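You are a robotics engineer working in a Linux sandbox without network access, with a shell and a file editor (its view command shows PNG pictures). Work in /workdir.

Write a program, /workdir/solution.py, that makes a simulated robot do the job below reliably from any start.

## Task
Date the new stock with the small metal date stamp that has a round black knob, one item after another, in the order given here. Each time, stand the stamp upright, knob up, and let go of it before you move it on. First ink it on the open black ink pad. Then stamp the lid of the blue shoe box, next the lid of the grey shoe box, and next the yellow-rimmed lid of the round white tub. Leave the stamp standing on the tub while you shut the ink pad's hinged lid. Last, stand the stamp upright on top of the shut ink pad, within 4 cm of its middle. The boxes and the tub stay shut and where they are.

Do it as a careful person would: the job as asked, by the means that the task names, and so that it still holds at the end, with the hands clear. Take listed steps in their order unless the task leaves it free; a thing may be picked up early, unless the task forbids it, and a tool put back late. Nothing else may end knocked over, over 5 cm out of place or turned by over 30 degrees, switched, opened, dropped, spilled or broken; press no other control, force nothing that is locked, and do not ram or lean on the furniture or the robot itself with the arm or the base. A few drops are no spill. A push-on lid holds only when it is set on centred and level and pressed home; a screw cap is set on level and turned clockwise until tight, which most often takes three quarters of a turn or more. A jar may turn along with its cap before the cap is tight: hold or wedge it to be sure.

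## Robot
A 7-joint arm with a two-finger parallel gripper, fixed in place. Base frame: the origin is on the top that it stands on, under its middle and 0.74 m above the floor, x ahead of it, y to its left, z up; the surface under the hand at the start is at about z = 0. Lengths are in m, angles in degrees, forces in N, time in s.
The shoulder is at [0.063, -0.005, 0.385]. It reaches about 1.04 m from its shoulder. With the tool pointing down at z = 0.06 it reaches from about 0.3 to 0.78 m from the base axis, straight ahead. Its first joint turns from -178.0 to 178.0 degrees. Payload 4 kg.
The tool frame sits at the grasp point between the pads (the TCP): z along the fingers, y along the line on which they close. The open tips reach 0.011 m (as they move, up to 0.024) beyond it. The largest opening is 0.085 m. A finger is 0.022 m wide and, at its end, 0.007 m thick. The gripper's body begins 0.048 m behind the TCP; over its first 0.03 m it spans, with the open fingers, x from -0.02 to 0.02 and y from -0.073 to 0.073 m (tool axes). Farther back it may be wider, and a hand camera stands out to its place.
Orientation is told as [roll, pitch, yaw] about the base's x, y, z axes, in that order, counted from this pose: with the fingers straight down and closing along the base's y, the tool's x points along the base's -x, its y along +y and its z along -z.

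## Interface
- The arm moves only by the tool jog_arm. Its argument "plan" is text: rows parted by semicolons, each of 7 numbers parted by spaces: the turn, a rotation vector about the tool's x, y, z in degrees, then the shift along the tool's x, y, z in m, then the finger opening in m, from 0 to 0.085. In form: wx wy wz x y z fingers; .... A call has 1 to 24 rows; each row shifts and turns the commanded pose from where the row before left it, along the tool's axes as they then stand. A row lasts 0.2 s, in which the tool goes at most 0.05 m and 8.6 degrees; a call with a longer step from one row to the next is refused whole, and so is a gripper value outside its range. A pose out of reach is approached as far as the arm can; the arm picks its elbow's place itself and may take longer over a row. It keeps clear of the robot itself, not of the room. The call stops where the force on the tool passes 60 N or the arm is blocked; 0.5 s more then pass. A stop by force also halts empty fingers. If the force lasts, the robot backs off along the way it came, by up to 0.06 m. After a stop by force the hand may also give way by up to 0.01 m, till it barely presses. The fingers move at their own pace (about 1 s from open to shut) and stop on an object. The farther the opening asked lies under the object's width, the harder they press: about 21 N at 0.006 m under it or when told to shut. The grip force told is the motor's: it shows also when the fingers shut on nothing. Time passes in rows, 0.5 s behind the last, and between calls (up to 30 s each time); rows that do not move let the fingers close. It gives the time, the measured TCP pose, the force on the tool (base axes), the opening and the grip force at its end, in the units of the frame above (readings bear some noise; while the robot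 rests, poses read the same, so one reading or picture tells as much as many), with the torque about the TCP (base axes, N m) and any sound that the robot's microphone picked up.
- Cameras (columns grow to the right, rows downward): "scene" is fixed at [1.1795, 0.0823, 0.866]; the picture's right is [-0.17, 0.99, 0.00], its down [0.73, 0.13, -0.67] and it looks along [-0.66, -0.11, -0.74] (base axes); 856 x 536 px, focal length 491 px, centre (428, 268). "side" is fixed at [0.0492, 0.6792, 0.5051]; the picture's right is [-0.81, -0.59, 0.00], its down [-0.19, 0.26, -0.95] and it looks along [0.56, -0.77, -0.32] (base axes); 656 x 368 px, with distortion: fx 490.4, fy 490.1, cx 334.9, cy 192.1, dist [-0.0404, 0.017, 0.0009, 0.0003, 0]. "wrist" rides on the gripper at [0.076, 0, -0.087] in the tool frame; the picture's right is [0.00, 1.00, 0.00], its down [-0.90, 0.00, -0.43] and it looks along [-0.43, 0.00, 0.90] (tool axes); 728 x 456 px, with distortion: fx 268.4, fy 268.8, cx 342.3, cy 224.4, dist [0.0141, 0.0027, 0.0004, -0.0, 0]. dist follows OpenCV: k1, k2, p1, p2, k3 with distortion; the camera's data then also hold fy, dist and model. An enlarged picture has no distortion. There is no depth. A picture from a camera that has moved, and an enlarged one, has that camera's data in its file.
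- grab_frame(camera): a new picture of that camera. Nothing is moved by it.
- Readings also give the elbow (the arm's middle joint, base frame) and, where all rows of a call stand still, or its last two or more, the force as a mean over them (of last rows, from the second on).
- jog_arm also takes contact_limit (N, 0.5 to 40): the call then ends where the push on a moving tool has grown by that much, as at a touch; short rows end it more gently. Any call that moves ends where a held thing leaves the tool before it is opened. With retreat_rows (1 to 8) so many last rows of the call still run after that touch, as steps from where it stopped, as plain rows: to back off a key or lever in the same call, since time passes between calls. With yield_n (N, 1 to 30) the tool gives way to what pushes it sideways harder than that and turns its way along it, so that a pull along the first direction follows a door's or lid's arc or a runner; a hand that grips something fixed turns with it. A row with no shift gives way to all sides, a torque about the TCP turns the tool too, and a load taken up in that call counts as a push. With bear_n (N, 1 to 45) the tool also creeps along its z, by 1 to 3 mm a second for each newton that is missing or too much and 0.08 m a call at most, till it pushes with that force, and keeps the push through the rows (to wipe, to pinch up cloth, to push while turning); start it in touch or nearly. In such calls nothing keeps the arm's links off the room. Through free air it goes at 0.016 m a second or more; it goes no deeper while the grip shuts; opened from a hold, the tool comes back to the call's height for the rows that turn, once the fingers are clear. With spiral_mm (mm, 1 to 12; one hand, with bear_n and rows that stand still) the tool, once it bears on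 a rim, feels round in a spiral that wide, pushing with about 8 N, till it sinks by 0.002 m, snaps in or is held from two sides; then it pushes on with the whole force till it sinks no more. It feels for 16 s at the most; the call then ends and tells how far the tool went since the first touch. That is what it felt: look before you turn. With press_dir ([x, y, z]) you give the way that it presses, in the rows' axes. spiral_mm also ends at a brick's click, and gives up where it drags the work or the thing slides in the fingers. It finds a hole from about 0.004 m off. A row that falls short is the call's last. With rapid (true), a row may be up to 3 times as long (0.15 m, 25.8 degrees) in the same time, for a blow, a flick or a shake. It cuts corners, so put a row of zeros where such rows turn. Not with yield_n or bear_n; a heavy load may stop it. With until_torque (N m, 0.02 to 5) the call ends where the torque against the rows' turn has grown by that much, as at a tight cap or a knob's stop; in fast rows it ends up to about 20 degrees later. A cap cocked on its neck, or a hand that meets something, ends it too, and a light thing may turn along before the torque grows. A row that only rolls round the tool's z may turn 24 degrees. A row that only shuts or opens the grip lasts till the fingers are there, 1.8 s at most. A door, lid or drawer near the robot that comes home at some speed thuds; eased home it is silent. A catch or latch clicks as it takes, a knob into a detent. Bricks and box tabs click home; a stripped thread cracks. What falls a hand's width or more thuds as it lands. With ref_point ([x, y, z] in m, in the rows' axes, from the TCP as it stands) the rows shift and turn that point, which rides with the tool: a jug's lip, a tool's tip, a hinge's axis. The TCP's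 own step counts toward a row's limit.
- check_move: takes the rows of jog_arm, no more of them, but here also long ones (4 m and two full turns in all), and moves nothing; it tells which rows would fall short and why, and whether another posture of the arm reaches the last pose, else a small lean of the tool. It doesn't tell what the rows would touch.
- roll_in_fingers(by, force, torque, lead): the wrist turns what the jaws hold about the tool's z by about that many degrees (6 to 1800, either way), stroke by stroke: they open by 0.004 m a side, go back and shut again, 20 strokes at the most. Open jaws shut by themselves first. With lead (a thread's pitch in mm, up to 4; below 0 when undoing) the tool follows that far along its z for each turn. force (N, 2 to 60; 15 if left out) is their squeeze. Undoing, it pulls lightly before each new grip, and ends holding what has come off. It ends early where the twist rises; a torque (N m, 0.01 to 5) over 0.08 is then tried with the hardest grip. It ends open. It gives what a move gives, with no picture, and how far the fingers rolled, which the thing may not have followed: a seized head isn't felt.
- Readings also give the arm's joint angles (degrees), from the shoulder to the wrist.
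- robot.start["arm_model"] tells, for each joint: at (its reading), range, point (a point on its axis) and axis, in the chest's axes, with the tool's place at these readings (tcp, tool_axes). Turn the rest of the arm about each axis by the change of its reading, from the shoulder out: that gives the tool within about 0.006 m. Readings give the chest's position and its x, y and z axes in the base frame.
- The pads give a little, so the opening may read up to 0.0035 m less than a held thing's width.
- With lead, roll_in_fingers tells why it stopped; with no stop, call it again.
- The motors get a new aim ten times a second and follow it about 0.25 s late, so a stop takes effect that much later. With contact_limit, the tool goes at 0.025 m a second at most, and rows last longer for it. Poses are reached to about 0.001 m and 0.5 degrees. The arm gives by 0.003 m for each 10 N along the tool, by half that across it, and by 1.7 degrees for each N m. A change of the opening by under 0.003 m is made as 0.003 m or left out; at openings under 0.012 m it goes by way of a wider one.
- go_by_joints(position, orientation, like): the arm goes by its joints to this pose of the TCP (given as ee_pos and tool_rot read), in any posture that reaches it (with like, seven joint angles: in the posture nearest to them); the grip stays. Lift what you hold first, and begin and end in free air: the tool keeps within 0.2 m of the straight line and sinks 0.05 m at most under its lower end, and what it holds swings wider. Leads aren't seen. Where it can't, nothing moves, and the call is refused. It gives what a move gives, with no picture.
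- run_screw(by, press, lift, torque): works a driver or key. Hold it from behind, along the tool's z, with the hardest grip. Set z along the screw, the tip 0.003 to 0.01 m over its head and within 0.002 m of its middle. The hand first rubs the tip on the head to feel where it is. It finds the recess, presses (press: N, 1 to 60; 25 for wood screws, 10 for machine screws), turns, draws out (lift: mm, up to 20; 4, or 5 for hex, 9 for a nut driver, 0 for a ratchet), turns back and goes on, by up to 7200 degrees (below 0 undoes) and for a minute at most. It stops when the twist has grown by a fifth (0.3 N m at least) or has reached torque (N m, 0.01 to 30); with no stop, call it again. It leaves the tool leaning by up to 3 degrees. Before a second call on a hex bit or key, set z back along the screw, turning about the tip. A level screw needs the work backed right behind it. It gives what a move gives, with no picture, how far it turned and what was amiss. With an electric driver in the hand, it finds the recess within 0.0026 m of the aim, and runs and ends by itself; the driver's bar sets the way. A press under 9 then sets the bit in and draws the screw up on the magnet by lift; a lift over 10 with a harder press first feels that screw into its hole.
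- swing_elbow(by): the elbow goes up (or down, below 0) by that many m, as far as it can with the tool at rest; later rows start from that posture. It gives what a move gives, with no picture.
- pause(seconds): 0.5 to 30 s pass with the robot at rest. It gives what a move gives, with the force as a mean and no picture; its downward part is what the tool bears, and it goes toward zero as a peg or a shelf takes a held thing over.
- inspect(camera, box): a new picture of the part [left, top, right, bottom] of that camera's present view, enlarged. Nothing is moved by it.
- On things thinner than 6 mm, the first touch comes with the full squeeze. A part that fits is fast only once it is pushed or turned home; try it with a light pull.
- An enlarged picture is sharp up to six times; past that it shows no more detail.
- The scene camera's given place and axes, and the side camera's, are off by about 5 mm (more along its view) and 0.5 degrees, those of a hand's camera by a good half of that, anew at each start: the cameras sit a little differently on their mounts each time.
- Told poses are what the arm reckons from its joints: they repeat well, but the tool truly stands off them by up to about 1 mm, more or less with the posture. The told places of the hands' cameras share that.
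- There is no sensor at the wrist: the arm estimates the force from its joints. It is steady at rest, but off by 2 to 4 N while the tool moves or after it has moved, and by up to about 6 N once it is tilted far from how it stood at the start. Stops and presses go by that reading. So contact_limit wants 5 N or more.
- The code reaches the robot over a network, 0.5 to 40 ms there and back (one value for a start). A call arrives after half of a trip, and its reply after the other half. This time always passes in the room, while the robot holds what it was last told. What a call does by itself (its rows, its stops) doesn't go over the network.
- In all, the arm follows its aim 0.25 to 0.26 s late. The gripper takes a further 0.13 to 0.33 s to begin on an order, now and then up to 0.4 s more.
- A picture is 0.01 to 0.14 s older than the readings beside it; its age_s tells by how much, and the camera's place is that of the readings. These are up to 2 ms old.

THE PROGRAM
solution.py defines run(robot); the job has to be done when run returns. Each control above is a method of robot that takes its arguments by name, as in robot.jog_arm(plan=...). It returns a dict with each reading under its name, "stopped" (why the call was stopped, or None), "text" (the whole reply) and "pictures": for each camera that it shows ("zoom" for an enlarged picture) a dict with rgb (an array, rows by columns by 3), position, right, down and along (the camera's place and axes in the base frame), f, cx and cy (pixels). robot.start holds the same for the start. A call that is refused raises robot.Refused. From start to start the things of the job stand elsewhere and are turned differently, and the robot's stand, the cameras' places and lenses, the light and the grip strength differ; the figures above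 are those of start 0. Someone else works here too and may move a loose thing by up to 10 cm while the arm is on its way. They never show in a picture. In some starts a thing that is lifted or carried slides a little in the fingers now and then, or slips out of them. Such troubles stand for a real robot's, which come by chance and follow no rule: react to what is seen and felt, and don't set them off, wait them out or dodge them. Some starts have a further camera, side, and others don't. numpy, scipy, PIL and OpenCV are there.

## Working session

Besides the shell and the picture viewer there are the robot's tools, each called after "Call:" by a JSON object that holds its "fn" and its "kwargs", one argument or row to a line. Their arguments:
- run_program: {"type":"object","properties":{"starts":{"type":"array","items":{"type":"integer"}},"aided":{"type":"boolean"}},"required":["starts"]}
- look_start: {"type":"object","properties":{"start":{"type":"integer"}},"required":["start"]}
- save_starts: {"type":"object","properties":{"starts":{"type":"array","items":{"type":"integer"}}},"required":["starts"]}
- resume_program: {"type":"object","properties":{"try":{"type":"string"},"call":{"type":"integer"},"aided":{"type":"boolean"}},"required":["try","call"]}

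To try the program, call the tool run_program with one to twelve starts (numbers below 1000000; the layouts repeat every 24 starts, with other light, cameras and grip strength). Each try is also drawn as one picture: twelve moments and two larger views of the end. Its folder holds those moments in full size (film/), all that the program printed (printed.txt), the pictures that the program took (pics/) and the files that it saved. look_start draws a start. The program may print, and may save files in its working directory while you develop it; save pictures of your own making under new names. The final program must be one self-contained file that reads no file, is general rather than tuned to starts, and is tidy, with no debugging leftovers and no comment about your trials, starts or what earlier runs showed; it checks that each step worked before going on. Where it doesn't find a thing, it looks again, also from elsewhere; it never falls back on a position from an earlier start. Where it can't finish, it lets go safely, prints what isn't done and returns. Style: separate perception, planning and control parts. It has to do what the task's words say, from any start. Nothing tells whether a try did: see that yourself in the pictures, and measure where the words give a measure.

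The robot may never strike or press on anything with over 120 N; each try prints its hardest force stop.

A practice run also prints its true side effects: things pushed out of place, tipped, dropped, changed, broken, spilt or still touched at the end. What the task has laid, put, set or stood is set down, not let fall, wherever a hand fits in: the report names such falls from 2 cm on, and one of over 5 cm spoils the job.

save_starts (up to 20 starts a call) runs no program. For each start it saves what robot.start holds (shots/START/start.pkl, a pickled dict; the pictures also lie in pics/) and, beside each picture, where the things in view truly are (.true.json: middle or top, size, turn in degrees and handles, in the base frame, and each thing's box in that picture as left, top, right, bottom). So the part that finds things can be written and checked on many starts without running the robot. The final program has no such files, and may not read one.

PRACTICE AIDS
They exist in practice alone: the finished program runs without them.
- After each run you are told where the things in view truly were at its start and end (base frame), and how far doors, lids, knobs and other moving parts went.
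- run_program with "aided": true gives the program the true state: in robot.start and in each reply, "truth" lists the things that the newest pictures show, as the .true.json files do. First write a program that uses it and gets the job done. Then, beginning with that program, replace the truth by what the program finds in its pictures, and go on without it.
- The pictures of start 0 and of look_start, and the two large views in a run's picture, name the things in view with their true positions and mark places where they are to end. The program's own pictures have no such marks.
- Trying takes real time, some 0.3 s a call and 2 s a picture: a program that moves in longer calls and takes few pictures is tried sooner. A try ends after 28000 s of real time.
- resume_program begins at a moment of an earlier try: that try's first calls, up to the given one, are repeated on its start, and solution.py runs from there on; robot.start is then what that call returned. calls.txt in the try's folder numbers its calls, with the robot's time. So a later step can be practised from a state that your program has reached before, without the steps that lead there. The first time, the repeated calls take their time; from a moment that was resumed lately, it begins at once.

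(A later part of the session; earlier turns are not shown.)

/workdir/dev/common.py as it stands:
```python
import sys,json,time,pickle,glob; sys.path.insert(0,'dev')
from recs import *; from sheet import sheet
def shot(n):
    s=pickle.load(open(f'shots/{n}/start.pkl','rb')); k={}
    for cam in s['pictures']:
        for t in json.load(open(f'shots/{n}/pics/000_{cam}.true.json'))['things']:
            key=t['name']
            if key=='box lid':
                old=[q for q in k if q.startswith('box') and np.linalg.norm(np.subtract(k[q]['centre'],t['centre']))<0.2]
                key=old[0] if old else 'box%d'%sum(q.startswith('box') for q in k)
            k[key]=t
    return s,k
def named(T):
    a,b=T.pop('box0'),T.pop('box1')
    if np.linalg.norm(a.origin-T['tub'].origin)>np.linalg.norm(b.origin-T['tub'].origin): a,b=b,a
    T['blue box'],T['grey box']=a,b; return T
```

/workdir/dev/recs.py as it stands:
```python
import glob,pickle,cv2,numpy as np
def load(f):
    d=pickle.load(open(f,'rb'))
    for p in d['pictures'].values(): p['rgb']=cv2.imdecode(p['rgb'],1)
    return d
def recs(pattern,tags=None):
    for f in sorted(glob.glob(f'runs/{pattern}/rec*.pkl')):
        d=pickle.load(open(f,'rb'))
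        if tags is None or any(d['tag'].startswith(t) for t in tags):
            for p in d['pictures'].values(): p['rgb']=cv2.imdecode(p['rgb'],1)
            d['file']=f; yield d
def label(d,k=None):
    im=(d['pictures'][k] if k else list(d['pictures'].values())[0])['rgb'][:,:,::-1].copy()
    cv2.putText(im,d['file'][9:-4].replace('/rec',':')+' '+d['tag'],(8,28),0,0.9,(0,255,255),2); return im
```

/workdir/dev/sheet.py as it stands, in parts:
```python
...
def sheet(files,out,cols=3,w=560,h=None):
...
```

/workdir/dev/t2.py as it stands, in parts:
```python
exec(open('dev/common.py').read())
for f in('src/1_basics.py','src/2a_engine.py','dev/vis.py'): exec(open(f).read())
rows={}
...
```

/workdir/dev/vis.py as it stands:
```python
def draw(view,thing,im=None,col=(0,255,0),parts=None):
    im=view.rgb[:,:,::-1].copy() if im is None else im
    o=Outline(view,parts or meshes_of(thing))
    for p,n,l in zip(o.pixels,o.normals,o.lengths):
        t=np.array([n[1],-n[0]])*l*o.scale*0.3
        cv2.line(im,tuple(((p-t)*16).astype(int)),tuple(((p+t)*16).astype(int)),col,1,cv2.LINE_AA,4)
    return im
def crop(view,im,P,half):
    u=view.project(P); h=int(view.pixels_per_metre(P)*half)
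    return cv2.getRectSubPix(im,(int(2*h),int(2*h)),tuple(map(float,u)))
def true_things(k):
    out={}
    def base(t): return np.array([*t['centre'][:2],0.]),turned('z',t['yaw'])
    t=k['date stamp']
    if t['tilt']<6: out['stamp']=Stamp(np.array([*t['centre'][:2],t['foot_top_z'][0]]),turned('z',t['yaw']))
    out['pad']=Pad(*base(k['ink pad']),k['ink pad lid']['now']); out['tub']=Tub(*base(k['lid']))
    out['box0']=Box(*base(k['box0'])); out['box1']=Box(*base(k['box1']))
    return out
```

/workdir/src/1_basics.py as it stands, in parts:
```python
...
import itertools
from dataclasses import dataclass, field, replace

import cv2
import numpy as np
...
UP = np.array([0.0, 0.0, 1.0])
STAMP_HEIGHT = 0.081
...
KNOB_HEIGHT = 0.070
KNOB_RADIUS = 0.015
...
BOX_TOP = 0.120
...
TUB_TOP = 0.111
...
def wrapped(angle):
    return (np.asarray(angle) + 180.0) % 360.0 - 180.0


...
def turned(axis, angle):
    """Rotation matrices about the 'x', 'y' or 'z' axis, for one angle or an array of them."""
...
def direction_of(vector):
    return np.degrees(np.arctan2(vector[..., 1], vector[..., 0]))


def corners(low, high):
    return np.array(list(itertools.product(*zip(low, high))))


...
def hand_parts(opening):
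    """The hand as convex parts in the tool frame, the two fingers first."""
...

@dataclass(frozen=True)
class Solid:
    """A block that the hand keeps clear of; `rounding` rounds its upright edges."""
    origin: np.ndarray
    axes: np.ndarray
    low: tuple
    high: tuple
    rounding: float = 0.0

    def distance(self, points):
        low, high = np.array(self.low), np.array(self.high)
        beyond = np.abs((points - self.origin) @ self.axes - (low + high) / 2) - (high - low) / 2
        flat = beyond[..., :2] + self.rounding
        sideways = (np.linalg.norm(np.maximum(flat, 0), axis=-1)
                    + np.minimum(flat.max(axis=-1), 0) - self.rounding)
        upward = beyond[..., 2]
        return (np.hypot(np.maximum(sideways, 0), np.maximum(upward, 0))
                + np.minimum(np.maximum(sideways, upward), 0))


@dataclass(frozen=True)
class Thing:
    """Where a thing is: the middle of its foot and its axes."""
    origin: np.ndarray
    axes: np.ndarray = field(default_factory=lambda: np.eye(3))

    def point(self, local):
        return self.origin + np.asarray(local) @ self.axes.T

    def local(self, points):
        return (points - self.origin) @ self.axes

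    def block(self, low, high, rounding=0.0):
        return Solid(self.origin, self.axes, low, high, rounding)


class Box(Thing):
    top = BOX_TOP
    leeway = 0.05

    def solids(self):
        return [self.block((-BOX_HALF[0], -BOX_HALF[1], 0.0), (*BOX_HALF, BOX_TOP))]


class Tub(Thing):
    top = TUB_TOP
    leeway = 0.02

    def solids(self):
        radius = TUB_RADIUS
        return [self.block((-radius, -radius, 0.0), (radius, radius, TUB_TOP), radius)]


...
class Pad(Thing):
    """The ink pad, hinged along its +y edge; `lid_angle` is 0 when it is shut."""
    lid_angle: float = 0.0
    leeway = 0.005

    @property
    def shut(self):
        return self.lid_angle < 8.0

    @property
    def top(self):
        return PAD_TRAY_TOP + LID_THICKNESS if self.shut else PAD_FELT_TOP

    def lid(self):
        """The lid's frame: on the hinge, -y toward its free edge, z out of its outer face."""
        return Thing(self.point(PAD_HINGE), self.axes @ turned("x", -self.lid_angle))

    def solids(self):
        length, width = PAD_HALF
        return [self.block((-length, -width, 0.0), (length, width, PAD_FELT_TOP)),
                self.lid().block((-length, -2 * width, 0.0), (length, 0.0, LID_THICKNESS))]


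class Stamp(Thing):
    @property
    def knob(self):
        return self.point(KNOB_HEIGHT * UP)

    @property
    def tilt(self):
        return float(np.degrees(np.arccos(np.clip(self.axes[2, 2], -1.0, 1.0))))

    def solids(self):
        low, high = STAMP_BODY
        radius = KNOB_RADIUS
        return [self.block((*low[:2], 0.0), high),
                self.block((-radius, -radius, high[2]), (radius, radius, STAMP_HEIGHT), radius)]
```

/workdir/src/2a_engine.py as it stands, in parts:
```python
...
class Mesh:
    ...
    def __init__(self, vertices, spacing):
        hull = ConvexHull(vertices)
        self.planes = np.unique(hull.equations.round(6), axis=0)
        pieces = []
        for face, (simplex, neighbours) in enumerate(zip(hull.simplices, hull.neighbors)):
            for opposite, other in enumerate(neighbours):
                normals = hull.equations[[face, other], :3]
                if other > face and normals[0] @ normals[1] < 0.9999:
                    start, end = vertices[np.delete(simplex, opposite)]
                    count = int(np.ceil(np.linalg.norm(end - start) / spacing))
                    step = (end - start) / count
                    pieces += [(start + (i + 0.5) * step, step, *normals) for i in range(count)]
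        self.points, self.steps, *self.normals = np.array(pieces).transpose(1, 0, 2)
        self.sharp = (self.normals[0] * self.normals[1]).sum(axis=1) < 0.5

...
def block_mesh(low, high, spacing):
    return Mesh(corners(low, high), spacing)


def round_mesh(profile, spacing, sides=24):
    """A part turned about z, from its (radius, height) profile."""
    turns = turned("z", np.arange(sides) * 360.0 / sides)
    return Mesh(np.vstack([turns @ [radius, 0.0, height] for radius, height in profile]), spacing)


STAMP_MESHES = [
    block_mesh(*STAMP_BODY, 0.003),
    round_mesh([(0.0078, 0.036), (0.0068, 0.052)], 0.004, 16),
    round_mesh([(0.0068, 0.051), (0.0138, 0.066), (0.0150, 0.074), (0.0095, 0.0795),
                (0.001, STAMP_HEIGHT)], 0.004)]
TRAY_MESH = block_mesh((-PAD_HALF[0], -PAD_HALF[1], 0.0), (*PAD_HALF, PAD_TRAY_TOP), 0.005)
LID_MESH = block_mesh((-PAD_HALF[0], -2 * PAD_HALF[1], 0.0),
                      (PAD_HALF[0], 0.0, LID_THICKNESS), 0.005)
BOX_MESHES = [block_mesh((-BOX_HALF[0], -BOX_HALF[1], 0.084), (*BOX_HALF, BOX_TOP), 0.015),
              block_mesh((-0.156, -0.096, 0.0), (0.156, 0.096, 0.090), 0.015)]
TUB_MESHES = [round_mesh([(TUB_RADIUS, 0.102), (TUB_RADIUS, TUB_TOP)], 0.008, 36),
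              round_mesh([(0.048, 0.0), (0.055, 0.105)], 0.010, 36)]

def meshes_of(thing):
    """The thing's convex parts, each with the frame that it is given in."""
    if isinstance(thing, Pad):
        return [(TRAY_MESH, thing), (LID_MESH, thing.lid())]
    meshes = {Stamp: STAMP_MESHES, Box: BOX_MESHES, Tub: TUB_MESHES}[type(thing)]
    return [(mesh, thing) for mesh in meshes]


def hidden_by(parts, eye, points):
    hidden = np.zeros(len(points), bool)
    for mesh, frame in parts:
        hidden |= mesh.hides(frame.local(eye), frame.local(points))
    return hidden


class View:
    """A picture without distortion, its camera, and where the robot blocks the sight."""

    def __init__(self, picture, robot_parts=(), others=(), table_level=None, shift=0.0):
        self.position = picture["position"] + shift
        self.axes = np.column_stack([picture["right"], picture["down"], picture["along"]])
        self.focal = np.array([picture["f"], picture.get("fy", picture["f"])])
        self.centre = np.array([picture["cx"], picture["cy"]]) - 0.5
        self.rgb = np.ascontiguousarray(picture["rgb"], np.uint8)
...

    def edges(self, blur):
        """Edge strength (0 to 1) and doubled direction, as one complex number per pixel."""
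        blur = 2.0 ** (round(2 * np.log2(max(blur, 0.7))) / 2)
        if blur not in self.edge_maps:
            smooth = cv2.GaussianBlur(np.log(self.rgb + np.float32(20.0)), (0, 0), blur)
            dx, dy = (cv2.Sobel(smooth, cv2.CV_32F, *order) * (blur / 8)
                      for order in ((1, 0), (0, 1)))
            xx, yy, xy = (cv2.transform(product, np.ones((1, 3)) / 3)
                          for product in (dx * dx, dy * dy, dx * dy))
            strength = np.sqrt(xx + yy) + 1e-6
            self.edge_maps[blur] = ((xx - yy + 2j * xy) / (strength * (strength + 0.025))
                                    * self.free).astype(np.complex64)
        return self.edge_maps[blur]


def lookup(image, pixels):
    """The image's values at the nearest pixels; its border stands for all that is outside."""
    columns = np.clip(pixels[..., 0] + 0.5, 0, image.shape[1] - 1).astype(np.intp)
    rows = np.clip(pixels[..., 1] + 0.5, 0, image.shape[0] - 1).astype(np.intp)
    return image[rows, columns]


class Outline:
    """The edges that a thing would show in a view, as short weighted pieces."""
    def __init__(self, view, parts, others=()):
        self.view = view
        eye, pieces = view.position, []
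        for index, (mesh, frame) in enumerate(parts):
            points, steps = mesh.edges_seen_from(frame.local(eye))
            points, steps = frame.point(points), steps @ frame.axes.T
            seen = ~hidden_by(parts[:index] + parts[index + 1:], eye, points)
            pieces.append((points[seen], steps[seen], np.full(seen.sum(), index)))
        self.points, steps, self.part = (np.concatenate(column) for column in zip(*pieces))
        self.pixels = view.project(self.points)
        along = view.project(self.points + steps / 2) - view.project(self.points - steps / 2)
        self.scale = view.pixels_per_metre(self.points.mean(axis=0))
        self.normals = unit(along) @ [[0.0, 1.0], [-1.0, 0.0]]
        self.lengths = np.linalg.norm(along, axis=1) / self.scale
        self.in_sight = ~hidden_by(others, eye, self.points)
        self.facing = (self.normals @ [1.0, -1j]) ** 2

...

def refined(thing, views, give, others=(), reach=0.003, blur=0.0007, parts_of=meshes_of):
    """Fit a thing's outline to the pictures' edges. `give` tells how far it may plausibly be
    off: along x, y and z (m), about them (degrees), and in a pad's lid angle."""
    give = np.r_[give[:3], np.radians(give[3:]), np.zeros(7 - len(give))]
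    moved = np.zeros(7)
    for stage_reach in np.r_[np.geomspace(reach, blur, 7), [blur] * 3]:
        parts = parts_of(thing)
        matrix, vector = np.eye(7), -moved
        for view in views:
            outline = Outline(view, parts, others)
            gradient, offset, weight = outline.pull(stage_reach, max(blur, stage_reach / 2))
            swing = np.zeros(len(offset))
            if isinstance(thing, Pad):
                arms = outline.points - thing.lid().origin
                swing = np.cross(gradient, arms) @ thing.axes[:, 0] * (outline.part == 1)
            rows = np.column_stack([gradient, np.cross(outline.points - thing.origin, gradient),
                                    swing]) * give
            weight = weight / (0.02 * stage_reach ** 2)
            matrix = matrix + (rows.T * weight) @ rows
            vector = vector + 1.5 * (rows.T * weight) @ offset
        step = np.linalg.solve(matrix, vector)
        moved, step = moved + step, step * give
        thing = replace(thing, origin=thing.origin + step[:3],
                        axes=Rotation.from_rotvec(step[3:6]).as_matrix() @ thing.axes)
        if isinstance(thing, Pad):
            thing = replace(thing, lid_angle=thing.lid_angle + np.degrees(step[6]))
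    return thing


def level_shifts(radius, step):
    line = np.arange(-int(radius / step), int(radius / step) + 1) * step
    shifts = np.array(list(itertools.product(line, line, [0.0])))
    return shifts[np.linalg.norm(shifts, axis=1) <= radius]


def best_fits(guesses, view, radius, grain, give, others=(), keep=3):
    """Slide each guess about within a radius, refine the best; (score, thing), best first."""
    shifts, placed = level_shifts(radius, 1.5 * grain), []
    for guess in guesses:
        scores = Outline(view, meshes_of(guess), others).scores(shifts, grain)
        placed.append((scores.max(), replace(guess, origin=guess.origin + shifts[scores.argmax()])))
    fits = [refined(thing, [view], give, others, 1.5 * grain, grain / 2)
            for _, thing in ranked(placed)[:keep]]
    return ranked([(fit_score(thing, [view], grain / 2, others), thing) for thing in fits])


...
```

```bash
cd /workdir; python - <<'E'
import re
s=open('src/2a_engine.py').read()
old=s[s.index('STAMP_MESHES = ['):s.index('TRAY_MESH')]
s=s.replace(old,'''STAMP_MESHES = [
    block_mesh((-0.0234, -0.0125, 0.0043), (0.0234, 0.0125, 0.0356), 0.003),
    round_mesh([(0.0078, 0.036), (0.0068, 0.052)], 0.004, 16),
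    round_mesh([(0.0040, 0.046), (0.0146, 0.0665), (0.0146, 0.0720), (0.0132, 0.0770),
                (0.0075, 0.0800), (0.001, STAMP_HEIGHT)], 0.004)]
''')
old=s[s.index('def meshes_of'):s.index('def hidden_by')]
s=s.replace(old,'''def meshes_of(*things):
    """The things' convex parts, each with the frame that it is given in."""
    parts = []
    for thing in things:
        if isinstance(thing, Pad):
            parts += [(TRAY_MESH, thing), (LID_MESH, thing.lid())]
        else:
            meshes = {Stamp: STAMP_MESHES, Tub: TUB_MESHES}.get(type(thing), BOX_MESHES)
            parts += [(mesh, thing) for mesh in meshes]
    return parts


''')
old=s[s.index('class View:'):s.index('    def edges(self, blur):')]
s=s.replace(old,'''@dataclass(frozen=True)
class Camera:
    position: np.ndarray
    axes: np.ndarray
    focal: np.ndarray
    centre: np.ndarray
    size: np.ndarray

    @staticmethod
    def of(picture):
        return Camera(np.array(picture["position"]),
                      np.column_stack([picture["right"], picture["down"], picture["along"]]),
                      np.array([picture["f"], picture.get("fy", picture["f"])]),
                      np.array([picture["cx"], picture["cy"]]) - 0.5,
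                      np.array(picture["rgb"].shape[1::-1]))

    def depth(self, points):
        return (points - self.position) @ self.axes[:, 2]

    def project(self, points):
        local = (points - self.position) @ self.axes
        return self.centre + self.focal * local[..., :2] / np.maximum(local[..., 2:], 1e-3)

    def pixels_per_metre(self, point):
        return self.focal[0] / max(self.depth(point), 0.02)

    def along_ray(self, point, height):
        """The point at another height that the camera sees in the same place."""
        ray = point - self.position
        return self.position + ray * (height - self.position[2]) / min(ray[2], -1e-3)

    def box_around(self, point, radius):
        """The part of the picture that shows a point's surroundings, or None."""
        middle, half = self.project(point), radius * self.pixels_per_metre(point)
        if (middle < 0).any() or (middle > self.size).any():
            return None
        box = np.clip([middle - half, middle + half], 0, self.size)
        return box.round().astype(int).ravel().tolist()


def table_level(rgb):
    """How bright the red table shows in a picture; other colours are judged against it."""
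    red, green, blue = rgb.reshape(-1, 3).T.astype(float)
    levels = red[(red > 1.5 * green) & (red > 1.5 * blue) & (red > 40.0)]
    return float(np.median(levels)) if len(levels) > 500 else 140.0


class View:
    """A picture without distortion, its camera, and where the robot blocks the sight."""

    def __init__(self, picture, robot_parts, level):
        self.camera = camera = Camera.of(picture)
        self.project = camera.project
        self.level = level
        self.rgb = np.ascontiguousarray(picture["rgb"], np.uint8)
        if np.any(picture.get("dist", 0)):
            matrix = np.vstack([np.column_stack([np.diag(camera.focal), camera.centre]), UP])
            self.rgb = cv2.undistort(self.rgb, matrix, np.array(picture["dist"], float))
        self.free = np.zeros(self.rgb.shape[:2], np.uint8)
        self.free[5:-5, 5:-5] = 1
        self.paint(self.free, robot_parts, 0)
        self.edge_maps = {}

    def paint(self, image, parts, value):
        """Fill the silhouettes of convex parts, given by their corners."""
        for part in parts:
            if self.camera.depth(part).min() > 0.005:
                hull = cv2.convexHull(self.project(part).round().astype(np.int32))
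                cv2.fillConvexPoly(image, hull, value)

    def shows(self, points):
        return lookup(self.free, self.project(points)) > 0

    @cached_property
    def colours(self):
        smooth = cv2.GaussianBlur(self.rgb.astype(np.float32), (0, 0), 0.8)
        r, g, b = cv2.split(smooth / self.level + 0.01)
        brightness = np.maximum(np.maximum(r, g), b)
        red = (g < 0.62 * r) & (b < 0.66 * r) & (r > 0.25)
        blue = (b > 1.9 * r) & (g > 1.35 * r) & (b > 0.35)
        neutral = (g > 0.9 * r) & (g < 1.35 * r) & (b > 0.9 * r) & (b < 1.6 * r)
        return {"red": red, "blue": blue, "yellow": (b < 0.65 * g) & (g > 0.72 * r) & (g > 0.4),
                "grey": neutral & (brightness > 0.62) & (brightness < 1.4),
                "black": (brightness < 0.7) & ~red & ~blue}

''')
s=s.replace("eye, pieces = view.position, []","eye, pieces = view.camera.position, []").replace("view.pixels_per_metre(self.points","view.camera.pixels_per_metre(self.points")
s=s.replace(", blur=0.0007, parts_of=meshes_of)",", blur=0.0007)").replace("parts = parts_of(thing)","parts = meshes_of(thing)")
s=s[:s.index('def best_fits')]
s=s.replace("        self.points, self.steps, *self.normals","        self.vertices = vertices\n        self.points, self.steps, *self.normals")
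open('src/2a_engine.py','w').write(s)
s=open('src/1_basics.py').read()
s=s.replace("from dataclasses import dataclass, field, replace\n","from dataclasses import dataclass, field, replace\nfrom functools import cached_property\n")
s=s.replace('''class Tub(Thing):''','''class BlueBox(Box):
    label = "blue box"


class GreyBox(Box):
    label = "grey box"


class Tub(Thing):
    label = "tub"''').replace('''    leeway = 0.005
''','''    label = "ink pad"
    leeway = 0.005
''').replace('''class Stamp(Thing):
''','''class Stamp(Thing):
    label = "stamp"

''')
open('src/1_basics.py','w').write(s)
E
cat > src/2b_search.py <<'E'
def ranked(scored):
    return sorted(scored, key=lambda pair: -pair[0])


def grid_points(xs, ys, z):
    return np.stack(np.meshgrid(xs, ys, [z], indexing="ij"), axis=-1)[:, :, 0]


@dataclass(frozen=True)
class Looks:
    """What marks a kind of thing in a picture."""
    colour: str
    marks: np.ndarray       # points of the thing that show this colour
    patch: float            # the radius of the patch of this colour
    slack: float            # how far the patch's middle may lie from the marks' middle
    grain: float            # how finely edges are compared
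    give: tuple             # see refined()


LID_MARKS = grid_points(np.linspace(-0.14, 0.14, 6), [-0.08, -0.05, 0.05, 0.08], BOX_TOP)
LOOKS = {
    BlueBox: Looks("blue", LID_MARKS.reshape(-1, 3), 0.09, 0.10, 0.006, (.02, .02, 0, 0, 0, 10)),
    GreyBox: Looks("grey", LID_MARKS.reshape(-1, 3), 0.09, 0.10, 0.006, (.02, .02, 0, 0, 0, 10)),
    Tub: Looks("yellow", turned("z", np.arange(0, 360, 20)) @ [0.056, 0.0, TUB_TOP - 0.001],
               0.07, 0.05, 0.003, (.01, .01, 0, 0, 0, 0)),
    Pad: Looks("black", grid_points([-0.04, 0.0, 0.04], [-0.02, 0.02], 0.013).reshape(-1, 3),
               0.03, 0.07, 0.0025, (.01, .01, 0, 0, 0, 10, 10)),
    Stamp: Looks("black", np.vstack([np.eye(3), -np.eye(3)]) * 0.009 + KNOB_HEIGHT * UP,
                 0.011, 0.035, 0.0016, (.01, .01, 0, 0, 0, 15))}
WORKSPACE = ((-0.5, 1.3), (-1.1, 1.1))


def confidence(thing, view, others=()):
    """How well a view bears a thing out by its edges and its colour (0 to 1)."""
    looks = LOOKS[type(thing)]
    edges = Outline(view, meshes_of(thing), others).scores(np.zeros((1, 3)), looks.grain / 2)[0]
    marks = thing.point(looks.marks)
    seen = view.shows(marks) & ~hidden_by(others, view.camera.position, marks)
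    coloured = lookup(view.colours[looks.colour], view.project(marks)) & seen
    return float(edges * min(1.0, 0.1 + (coloured.sum() + 0.5) / (seen.sum() + 1.0)))


def best_fits(guesses, view, radius, others=(), keep=3):
    """Slide each guess about within a radius and refine the best: (confidence, thing) pairs."""
    fits, placed = [], []
    for guess in guesses:
        grain = LOOKS[type(guess)].grain
        shifts = level_shifts(radius, 1.5 * grain)
        scores = Outline(view, meshes_of(guess), others).scores(shifts, grain)
        placed.append((scores.max(), replace(guess, origin=guess.origin + shifts[scores.argmax()])))
    for _, thing in ranked(placed)[:keep]:
        looks = LOOKS[type(thing)]
        thing = refined(thing, [view], looks.give, others, 1.5 * looks.grain, looks.grain / 2)
        fits.append((confidence(thing, view, others), thing))
    return ranked(fits)


def patches(view, looks, height, allowed, count):
    """Places on a level plane where a patch of the colour stands out from its surroundings."""
    cell = min(looks.patch / 2.5, 0.012)
    points = grid_points(*(np.arange(*span, cell) for span in WORKSPACE), height)
    pixels = view.project(points)
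    seen = lookup(view.free, pixels).astype(np.float32)
    coloured = lookup(view.colours[looks.colour], pixels) * seen
    width = int(2 * looks.patch / cell) | 1
    inner, outer = (cv2.blur(coloured, (size, size)) / cv2.blur(seen, (size, size)).clip(0.6)
                    for size in (width, 4 * width + 1))
    contrast = cv2.GaussianBlur(inner - outer, (0, 0), width / 6)
    peaks = (contrast == ndimage.maximum_filter(contrast, width + 2)) & (contrast > 0.08)
    peaks[peaks] = allowed(points[peaks])
    return points[peaks][np.argsort(-contrast[peaks])[:count]]


def resting_poses(knob, level, lying):
    """Stamps that stand, or lie on a broad or a narrow side, with the knob over one point."""
    if not lying:
        stances = [turned("z", np.arange(0, 180, 22.5))]
    else:
        directions = turned("z", np.arange(0, 360, 18))
        stances = [directions @ turned("x", 88.0), directions @ turned("y", 100.0)]
    knob = np.r_[knob[:2], level + (KNOB_RADIUS if lying else KNOB_HEIGHT)]
    return [Stamp(knob - KNOB_HEIGHT * axes[:, 2], axes) for axes in np.vstack(stances)]


def guesses_at(kind, seed, camera, things, lying):
    """The poses in which a kind of thing could make a patch of its colour at the seed."""
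    if kind is not Stamp:
        turns = {Tub: [0.0], Pad: np.arange(0, 360, 15)}.get(kind, np.arange(0, 180, 12))
        poses = [kind(seed * [1.0, 1.0, 0.0], turned("z", turn)) for turn in turns]
        return [replace(pose, lid_angle=105.0) for pose in poses] if kind is Pad else poses
    guesses = []
    for support, down in itertools.product([None, *things], {False, lying}):
        level = support.top if support else 0.0
        knob = camera.along_ray(seed, level + (KNOB_RADIUS if down else KNOB_HEIGHT))
        if support is None or support.solids()[0].distance(np.r_[knob[:2], 0.0]) < 0.04:
            guesses += resting_poses(knob, level, down)
    return guesses


def search(kind, view, things, allowed, lying=False, count=4):
    """Where a view may show a kind of thing, among the other things; the likeliest first."""
    looks, others, fits = LOOKS[kind], meshes_of(*things), []
    height = 0.04 if kind is Stamp else looks.marks[0, 2]
    for seed in patches(view, looks, height, allowed, count):
        guesses = guesses_at(kind, seed, view.camera, things, lying)
        fits += best_fits(guesses, view, looks.slack, others, keep=4)[:1]
    return ranked(fits)


def robot_parts(reading, shoulder):
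    """The robot at a reading, as convex parts in the base frame."""
    hand = tool_frame(reading)
    joints = [shoulder * [1.0, 1.0, 0.3], shoulder, reading["elbow"], hand.point(-0.31 * UP)]
    ball = 0.045 * corners((-1.0,) * 3, (1.0,) * 3)
    return ([hand.point(part) for part in hand_parts(reading["opening"])]
            + [np.vstack([ball + start, ball + end]) for start, end in zip(joints, joints[1:])])


class Room:
    """A map of where the robot has room above the job's things. Where no picture has looked
    through to the bare table, something tall may stand."""
    cell = 0.01

    def __init__(self, shoulder):
        self.points = grid_points(*(np.arange(*span, self.cell) for span in WORKSPACE), 0.15)
        self.seen_through = np.linalg.norm((self.points - shoulder)[..., :2], axis=-1) < 0.15
        self.distances = np.zeros(self.seen_through.shape)

    def add(self, view, things):
        low = view.colours["red"].astype(np.uint8)
        view.paint(low, [frame.point(mesh.vertices) for mesh, frame in meshes_of(*things)], 1)
        low = cv2.morphologyEx(low, cv2.MORPH_CLOSE, np.ones((3, 3))) * view.free
        self.seen_through |= ndimage.binary_erosion(lookup(low, view.project(self.points)))
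        labels, _ = ndimage.label(ndimage.binary_opening(~self.seen_through))
        tall = (np.bincount(labels.ravel()) * self.cell ** 2 > 0.02)[labels] & (labels > 0)
        self.distances = self.cell * (ndimage.distance_transform_edt(~tall)
                                      - ndimage.distance_transform_edt(tall))

    def distance(self, points):
        """How far points are from the nearest tall thing, seen from above."""
        return lookup(self.distances, (points[..., 1::-1] - self.points[0, 0, 1::-1]) / self.cell)


E
python - <<'E'
s=open('/workdir/src/1_basics.py').read()
s=s.replace('''class Box(Thing):''','''def tool_frame(reading):
    turn = Rotation.from_euler("xyz", reading["tool_rot"], degrees=True).as_matrix()
    return Thing(np.array(reading["ee_pos"]), turn @ np.diag([-1.0, 1.0, -1.0]))


class Box(Thing):''')
open('/workdir/src/1_basics.py','w').write(s)
s=open('/workdir/dev/vis.py').read()
s=s.replace("view.pixels_per_metre","view.camera.pixels_per_metre")
s=s[:s.index('def true_things')]+'''def true_things(k):
    out={}
    def base(t): return np.array([*t['centre'][:2],0.]),turned('z',t['yaw'])
    t=k['date stamp']
    if t['tilt']<8: out[Stamp]=Stamp(np.array([*t['centre'][:2],t['foot_top_z'][0]]),turned('z',t['yaw']))
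    out[Pad]=Pad(*base(k['ink pad']),k['ink pad lid']['now']); out[Tub]=Tub(*base(k['lid']))
    a,b=sorted((k['box0'],k['box1']),key=lambda t:np.linalg.norm(t['centre']-out[Tub].origin))
    out[BlueBox]=BlueBox(*base(a)); out[GreyBox]=GreyBox(*base(b))
    return out
SH=np.array([0.06,0,0.385])
def yawerr(a,b):
    e=direction_of(a.axes[:,0])-direction_of(b.axes[:,0])
    return float(wrapped(e) if isinstance(a,Pad) else 0 if isinstance(a,Tub) else wrapped(2*e)/2)
'''
open('/workdir/dev/vis.py','w').write(s)
E
cat > dev/t3.py <<'E'
exec(open('dev/common.py').read())
for f in('src/1_basics.py','src/2a_engine.py','src/2b_search.py','dev/vis.py'): exec(open(f).read())
ims=[]
for n in range(int(sys.argv[1]),int(sys.argv[2])):
    t0=time.time(); s,k=shot(n); T=true_things(k); rp=robot_parts(s,SH)
    V={c:View(p,rp,table_level(p['rgb'])) for c,p in s['pictures'].items()}
    found=[]; line=f'{n:2d} '; room=Room(SH); allowed=lambda P:np.linalg.norm((P-SH)[:,:2],axis=1)<1.15
    for kind in(BlueBox,GreyBox,Tub,Pad,Stamp):
        if kind is Pad:
            for v in V.values(): room.add(v,found)
            allowed=lambda P:(np.abs(np.linalg.norm((P-SH)[:,:2],axis=1)-.62)<.45)&(room.distance(P)>0)
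        line+=kind.__name__[:2]+' '; best=[]
        for c,v in V.items():
            fits=search(kind,v,found,allowed); best+=fits
            good=[f for f in fits if np.linalg.norm(f[1].origin-T[kind].origin)<.04 and abs(yawerr(f[1],T[kind]))<(20 if kind is not Stamp else 99)]
            bad=[f for f in fits if not any(f is g for g in good)]
            line+='%02d/%02d '%(100*max([0]+[f[0] for f in good]),100*max([0]+[f[0] for f in bad]))
        found.append(ranked(best)[0][1]); line+='e%2d| '%min(99,1000*np.linalg.norm(found[-1].origin-T[kind].origin))
    print(line,'%.0fs'%(time.time()-t0),flush=True)
    im=np.dstack([room.seen_through*80+(room.distances>0)*150]*3).astype(np.uint8); im=cv2.resize(im,None,fx=2,fy=2,interpolation=0)
    for t in found: cv2.circle(im,tuple(((t.origin[1::-1]-room.points[0,0,1::-1])*200).astype(int).tolist()),5,(0,0,255),-1)
    cv2.putText(im,str(n),(5,25),0,.8,(0,255,255),2); ims.append(im)
sheet(ims,f'dev/sheet{sys.argv[1]}.png',5,352,288)
E
export OMP_NUM_THREADS=1; python dev/t3.py 0 10 > /tmp/a & python dev/t3.py 10 20 > /tmp/b; wait; cat /tmp/a /tmp/b; python -c "
import cv2,numpy as np; cv2.imwrite('dev/s.png',np.vstack([cv2.imread('dev/sheet0.png'),cv2.imread('dev/sheet10.png')]))"
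```

```text
 0 Bl 73/00 00/23 69/00 e 1| Gr 69/25 21/10 71/11 e12| Tu 47/00 75/00 75/00 e 3| Pa 48/27 69/30 68/47 e 7| St 54/24 61/11 59/13 e 3|  5s
 1 Bl 76/00 65/00 64/00 e 5| Gr 81/36 58/00 71/40 e 7| Tu 77/00 79/00 49/00 e 3| Pa 71/36 78/19 65/29 e 6| St 59/23 51/42 00/23 e14|  4s
 2 Bl 77/00 00/04 50/00 e 8| Gr 68/26 00/18 68/36 e13| Tu 63/04 00/00 12/00 e 7| Pa 68/29 60/23 59/22 e 8| St 57/26 47/14 00/20 e13|  4s
 3 Bl 73/00 00/38 67/00 e12| Gr 69/14 86/00 62/21 e 2| Tu 77/00 00/00 50/00 e 7| Pa 68/34 69/12 67/20 e 2| St 59/17 10/05 10/14 e 8|  4s
 4 Bl 78/00 00/26 72/05 e 8| Gr 81/23 35/03 44/28 e 8| Tu 81/00 00/00 72/07 e 8| Pa 72/36 63/35 63/24 e15| St 62/21 64/18 00/16 e 2|  5s
 5 Bl 69/00 00/24 59/00 e 8| Gr 61/11 76/00 67/20 e 4| Tu 79/02 00/00 38/00 e 5| Pa 69/25 73/25 00/26 e 7| St 63/20 51/25 50/11 e 8|  4s
 6 Bl 75/00 00/00 48/00 e 1| Gr 66/22 67/00 70/42 e 7| Tu 82/00 74/00 35/00 e 4| Pa 78/35 65/24 61/35 e 6| St 58/24 70/20 53/11 e 0|  4s
 7 Bl 70/00 00/27 63/00 e14| Gr 69/22 82/06 69/14 e 7| Tu 80/00 53/00 63/00 e14| Pa 76/22 43/12 59/26 e19| St 60/21 54/32 48/04 e17|  4s
 8 Bl 74/00 00/39 70/05 e 5| Gr 66/20 76/00 66/26 e 3| Tu 79/00 00/00 46/00 e 5| Pa 52/31 00/58 51/49 e92| St 54/19 14/09 47/09 e 5|  5s
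 9 Bl 79/00 61/00 58/00 e 6| Gr 76/18 63/10 74/26 e 3| Tu 67/00 72/00 67/00 e 8| Pa 70/40 71/24 66/38 e 0| St 59/23 55/18 57/14 e 3|  4s
10 Bl 65/00 64/00 47/00 e 3| Gr 70/23 00/30 61/14 e 5| Tu 78/00 79/00 51/00 e 2| Pa 00/29 67/24 64/42 e 3| St 59/18 00/25 47/07 e 4|  5s
11 Bl 72/00 00/26 55/00 e 8| Gr 73/26 42/05 63/45 e 7| Tu 75/00 78/00 46/00 e 2| Pa 45/36 74/24 73/73 e 4| St 53/26 00/11 55/04 e 4|  5s
12 Bl 85/00 32/00 58/00 e 9| Gr 70/27 65/05 61/29 e13| Tu 76/03 73/00 44/00 e 7| Pa 71/41 72/26 65/37 e10| St 57/31 57/17 00/10 e 5|  4s
13 Bl 82/00 00/25 52/00 e13| Gr 80/23 38/00 63/45 e16| Tu 76/00 74/00 25/00 e11| Pa 51/48 72/27 60/40 e 5| St 50/21 00/09 52/08 e 6|  5s
14 Bl 60/00 63/00 69/07 e 0| Gr 72/23 83/00 59/25 e 5| Tu 79/00 00/00 61/00 e 5| Pa 57/29 69/13 73/26 e 6| St 54/05 58/18 00/17 e 6|  5s
15 Bl 63/00 57/00 62/00 e 7| Gr 68/15 67/09 62/12 e 7| Tu 74/00 72/00 43/00 e 4| Pa 66/41 70/22 66/35 e 3| St 58/12 69/21 00/18 e 3|  4s
16 Bl 74/00 65/00 53/00 e13| Gr 69/14 84/05 60/38 e 4| Tu 77/04 00/00 30/00 e11| Pa 44/28 53/15 00/32 e 8| St 60/03 56/37 00/10 e10|  4s
17 Bl 76/00 00/23 60/00 e10| Gr 65/22 00/16 73/31 e14| Tu 00/00 69/00 73/00 e 8| Pa 66/30 76/24 72/46 e 6| St 49/22 60/12 00/13 e 2|  4s
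18 Bl 78/00 00/22 75/05 e 8| Gr 69/26 27/00 73/31 e 3| Tu 81/00 00/00 75/00 e 9| Pa 72/25 69/33 55/20 e14| St 67/27 00/17 53/08 e16|  4s
19 Bl 71/00 69/00 60/00 e10| Gr 56/20 56/00 58/32 e 7| Tu 81/00 00/00 38/00 e11| Pa 69/24 80/37 59/34 e 2| St 60/31 61/04 48/19 e 1|  4s
```

View /workdir/dev/s.png

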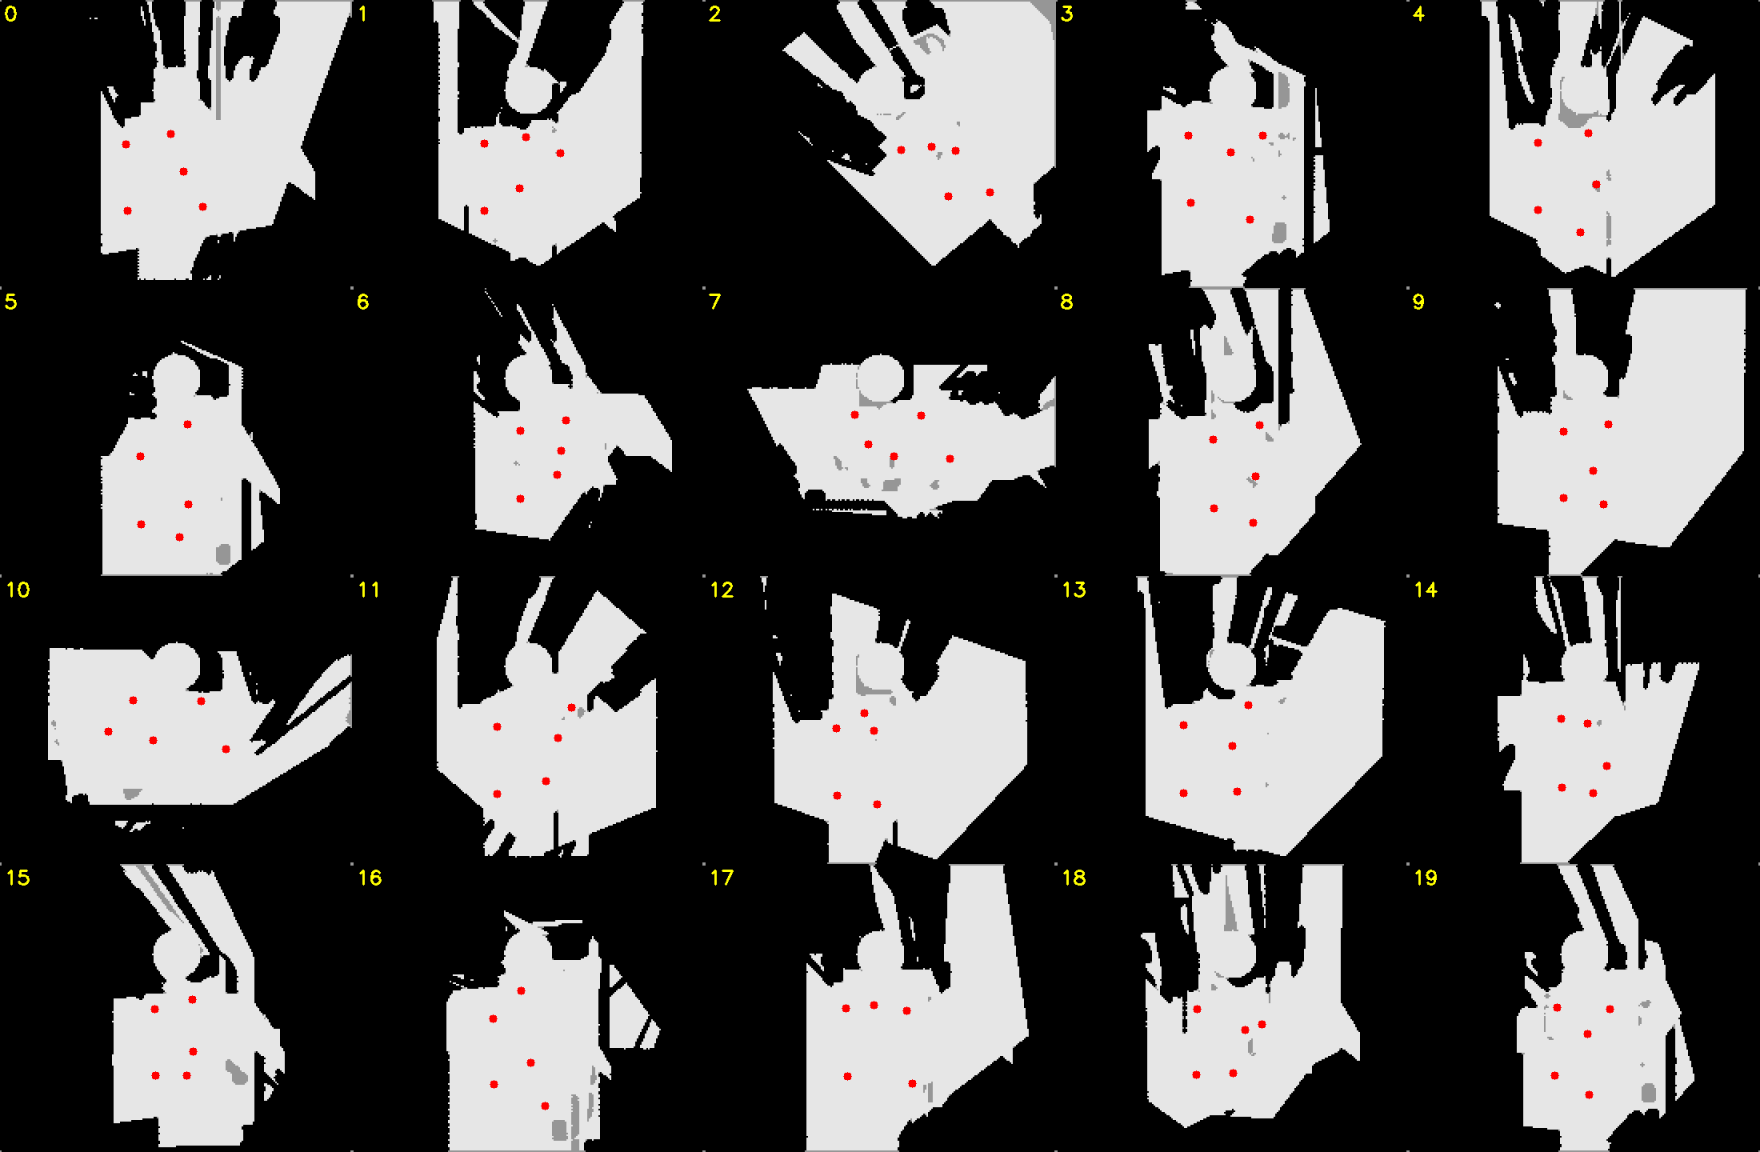

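```bash
cd /workdir; cat > dev/t4.py <<'E'
exec(open('dev/common.py').read())
for f in('src/1_basics.py','src/2a_engine.py','src/2b_search.py','dev/vis.py'): exec(open(f).read())
ims=[]; rng=np.random.default_rng(0)
for st in(0,5,7,8,12,16):
    L={c:table_level(p['rgb']) for c,p in load(f'runs/004_start{st}/rec000.pkl')['pictures'].items()}
    out={}
    for d in recs(f'004_start{st}',['pre','near','post','lost']):
        T=true_things(d['known']); cam,p=list(d['pictures'].items())[0]; v=View(p,robot_parts(d['reading'],SH),L.get(cam,L['wrist']))
        rest=[t for k,t in T.items() if k is not Stamp]; tf=tool_frame(d['reading']); tag=d['tag'].split()[0]
        if tag=='lost':
            c=np.array(d['known']['date stamp']['centre']); t0=time.time()
            fits=search(Stamp,v,rest,lambda P:np.linalg.norm((P-c)[:,:2],axis=1)<.3,True,6)
            print(st,d['tag'],[(round(s,2),round(1000*np.linalg.norm(t.point([0,0,.0405])-c)),round(t.tilt)) for s,t in fits],'%.1fs'%(time.time()-t0)); continue
        g=Stamp(T[Stamp].origin+[*rng.normal(0,.003,2),0],turned('z',rng.normal(0,5))@T[Stamp].axes)
        s,t=best_fits([g],v,.012,meshes_of(*rest))[0]
        e=(t.knob-T[Stamp].knob)@turned('z',direction_of(tf.axes[:,1])+90)*1000
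        out.setdefault(tag,[]).append('%02d(%.0f,%.0f|%.0f)'%(100*s,e[0],e[1],yawerr(t,T[Stamp])))
        if tag=='pre' and st in(7,12): ims.append(crop(v,draw(v,t),t.point([0,0,.045]),.04))
    for k,o in out.items(): print(st,k,*o)
sheet(ims,'dev/s.png',5,360,360)
E
python dev/t4.py
```

```text
0 lost [(0.61, 2, 88), (0.29, 28, 100), (0.19, 163, 0), (0.11, 332, 100), (0.1, 328, 88), (0.07, 175, 0)] 1.9s
0 lost scene [(0.32, 314, 88), (0.27, 48, 100), (0.19, 39, 88), (0.14, 176, 100), (0.14, 219, 100), (0.06, 51, 100)] 2.4s
0 pre 73(0,0|1) 68(-0,-0|1) 75(0,1|0)
0 near 74(0,0|1) 77(-0,0|0) 56(0,1|0)
0 post 59(0,0|1) 75(0,1|0)
5 lost [(0.27, 3, 88), (0.21, 342, 88), (0.15, 44, 0), (0.09, 259, 100), (0.01, 293, 88)] 1.4s
5 lost scene [(0.64, 7, 88), (0.25, 289, 0), (0.2, 291, 0), (0.19, 260, 100), (0.17, 142, 88), (0.14, 152, 88)] 1.7s
5 pre 61(-2,0|0)
5 near 64(-2,0|0)
7 pre 65(-1,-5|-0) 66(-1,-5|1) 60(-1,-5|-1) 56(-2,-5|-0) 61(-2,-4|-2)
7 near 66(-1,-4|1) 70(-0,-4|1) 64(-1,-5|0) 63(-1,-4|-0) 46(-1,-4|-1)
7 post 60(-1,-5|1) 57(-2,-5|1) 63(-1,-5|0) 62(-2,-4|-3) 68(-1,-4|-1)
8 pre 68(0,4|-2) 76(1,2|1) 48(1,2|0) 56(2,4|6) 56(2,3|3)
8 near 69(1,4|-1) 72(1,2|0) 81(1,2|-0) 68(2,4|-1) 71(1,2|-0)
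8 post 66(1,3|-1) 68(1,1|0) 67(2,2|-1) 57(2,3|3) 58(0,2|6)
12 pre 69(-3,2|-1) 45(-3,1|0) 53(-2,1|0) 46(-2,1|2) 54(-2,1|-1)
12 near 66(-2,1|-0) 61(-2,1|0) 61(-2,1|0) 74(-2,1|1) 53(-2,1|-0)
12 post 68(-2,1|-0) 52(-2,2|0) 45(-2,1|3) 47(-1,0|-0) 47(-3,1|0)
16 lost [(0.27, 299, 100), (0.23, 288, 100), (0.21, 256, 100), (0.13, 257, 100), (0.12, 66, 0), (0.02, 236, 100)] 1.9s
16 lost scene [(0.36, 238, 88), (0.31, 237, 100), (0.21, 221, 88), (0.06, 270, 100), (0.0, 197, 88), (0.0, 131, 88)] 1.8s
16 pre 62(2,-4|-1) 59(1,-3|2) 49(2,-4|0) 58(2,-3|1)
16 near 67(2,-4|-1) 50(1,-4|1) 50(2,-4|-0) 58(2,-3|1)
16 post 70(1,-4|2) 48(3,-4|0) 53(2,-5|1)
```

View /workdir/dev/s.png

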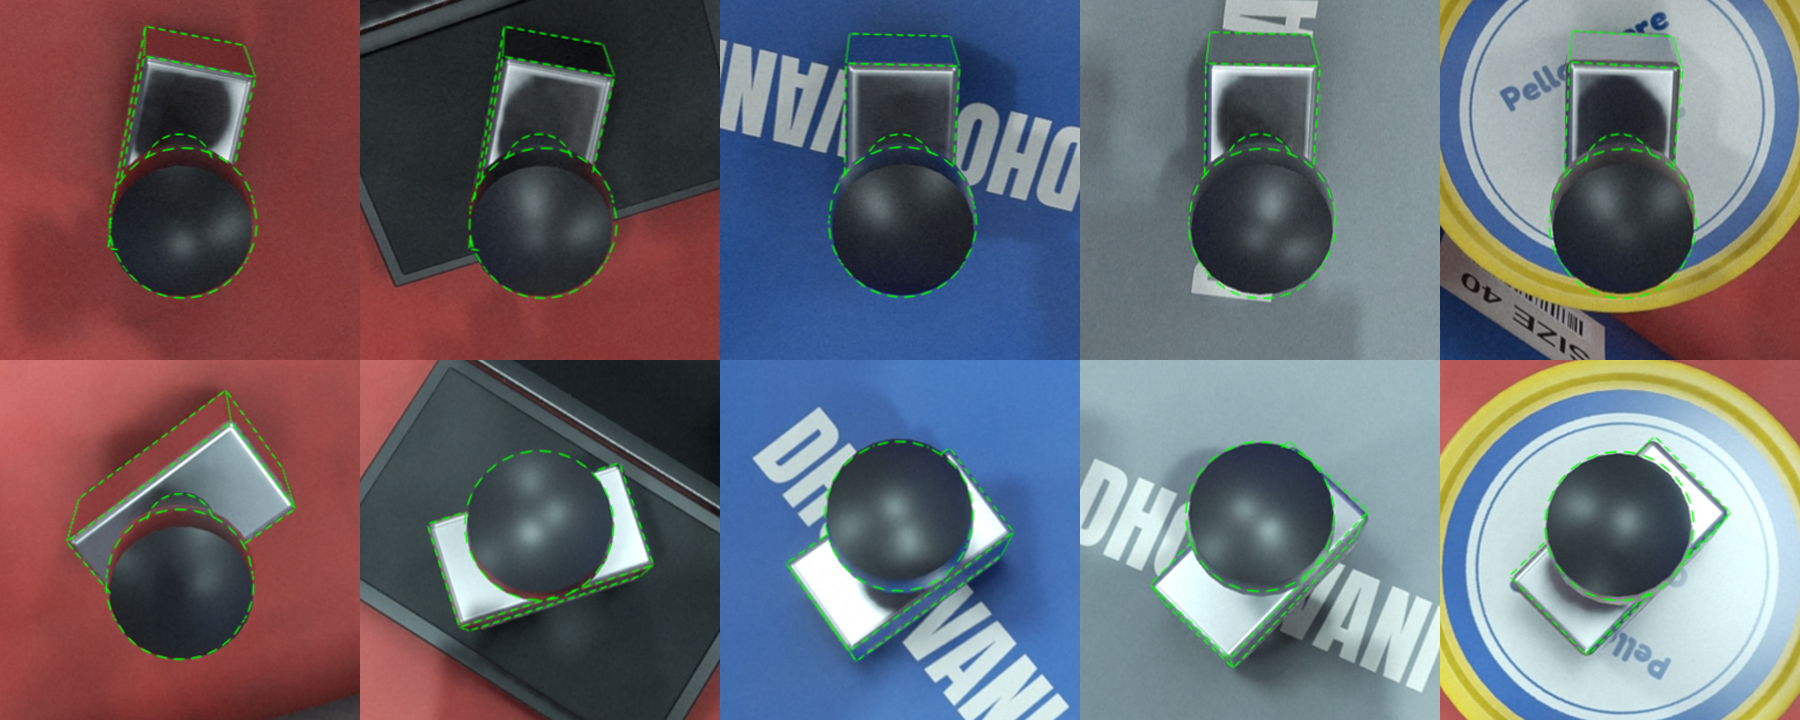

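```bash
cd /workdir; cat > dev/t5.py <<'E'
exec(open('dev/common.py').read())
for f in('src/1_basics.py','src/2a_engine.py','src/2b_search.py','dev/vis.py'): exec(open(f).read())
ims=[]
PADS=[block_mesh((-0.011,0.0425,-0.0265),(0.011,0.0495,0.011),0.002),block_mesh((-0.011,-0.0495,-0.0265),(0.011,-0.0425,0.011),0.002)]
meshes_of=lambda t:[(m,t) for m in PADS]
R=[]
for n in range(20):
    s,k=shot(n); v=View(s['pictures']['wrist'],[],140); tf=tool_frame(s)
    best=[]
    sh=np.array(list(itertools.product(np.arange(-8,9,2),repeat=3)))*1e-3; sc=Outline(v,meshes_of(tf)).scores(sh,0.001)
    t=replace(tf,origin=tf.origin+sh[sc.argmax()]); t=refined(t,[v],(.004,.004,.004,0,0,0),(),0.002,0.0004)
    e=tf.local(t.origin)*1000; R.append(e); print(n,e.round(1),Outline(v,meshes_of(t)).scores(np.zeros((1,3)),0.0004).round(2))
    if n in(0,7,16):
        v2=View(dict(s['pictures']['wrist']),[],140); im=cv2.resize((255*(v.rgb[:,:,::-1]/255.)**.6).astype(np.uint8),None,fx=5,fy=5,interpolation=cv2.INTER_CUBIC)
        o=Outline(v,meshes_of(t))
        for p in o.pixels: cv2.circle(im,tuple((p*5+2).astype(int).tolist()),1,(0,255,0),-1)
        for sg in(-1,1):
            c=v.project(t.point([0,sg*.046,-.008]))*5; ims.append(cv2.getRectSubPix(im,(600,600),tuple(map(float,c))))
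print(np.mean(R,0),np.std(R,0)); sheet(ims,'dev/s.png',3,500,500)
E
python dev/t5.py
```

```text
0 [-3.8 -3.9  3.3] [0.44]
1 [ 2.5 -4.1 -1.1] [0.52]
2 [ 2.3 -1.2  3.6] [0.49]
3 [3.1 1.6 4.7] [0.34]
4 [ 0.3 -0.8  3.3] [0.48]
5 [-4.1  2.6  0.6] [0.42]
6 [-6.   0.5  8.2] [0.25]
7 [ 1.1  3.8 -1.5] [0.33]
8 [ 2.4 -3.9 -0.9] [0.57]
9 [1.2 1.  4.9] [0.54]
10 [-2.2 -1.5  1.1] [0.6]
11 [ 1.2  0.4 -3.4] [0.55]
12 [-1.4  0.3  5.8] [0.29]
13 [ 3.7  0.9 -8.2] [0.34]
14 [ 2.  -1.5 -2.5] [0.61]
15 [ 0.1  0.2 -4.7] [0.32]
16 [0.5 3.3 1.2] [0.5]
17 [ 3.2 -0.2 -0.4] [0.52]
18 [-1.7  0.2  6.8] [0.53]
19 [-2.2 -1.2 -0.1] [0.6]
[ 0.11416236 -0.16548042  1.04668161] [2.64946384 2.13517536 4.01205759]
```

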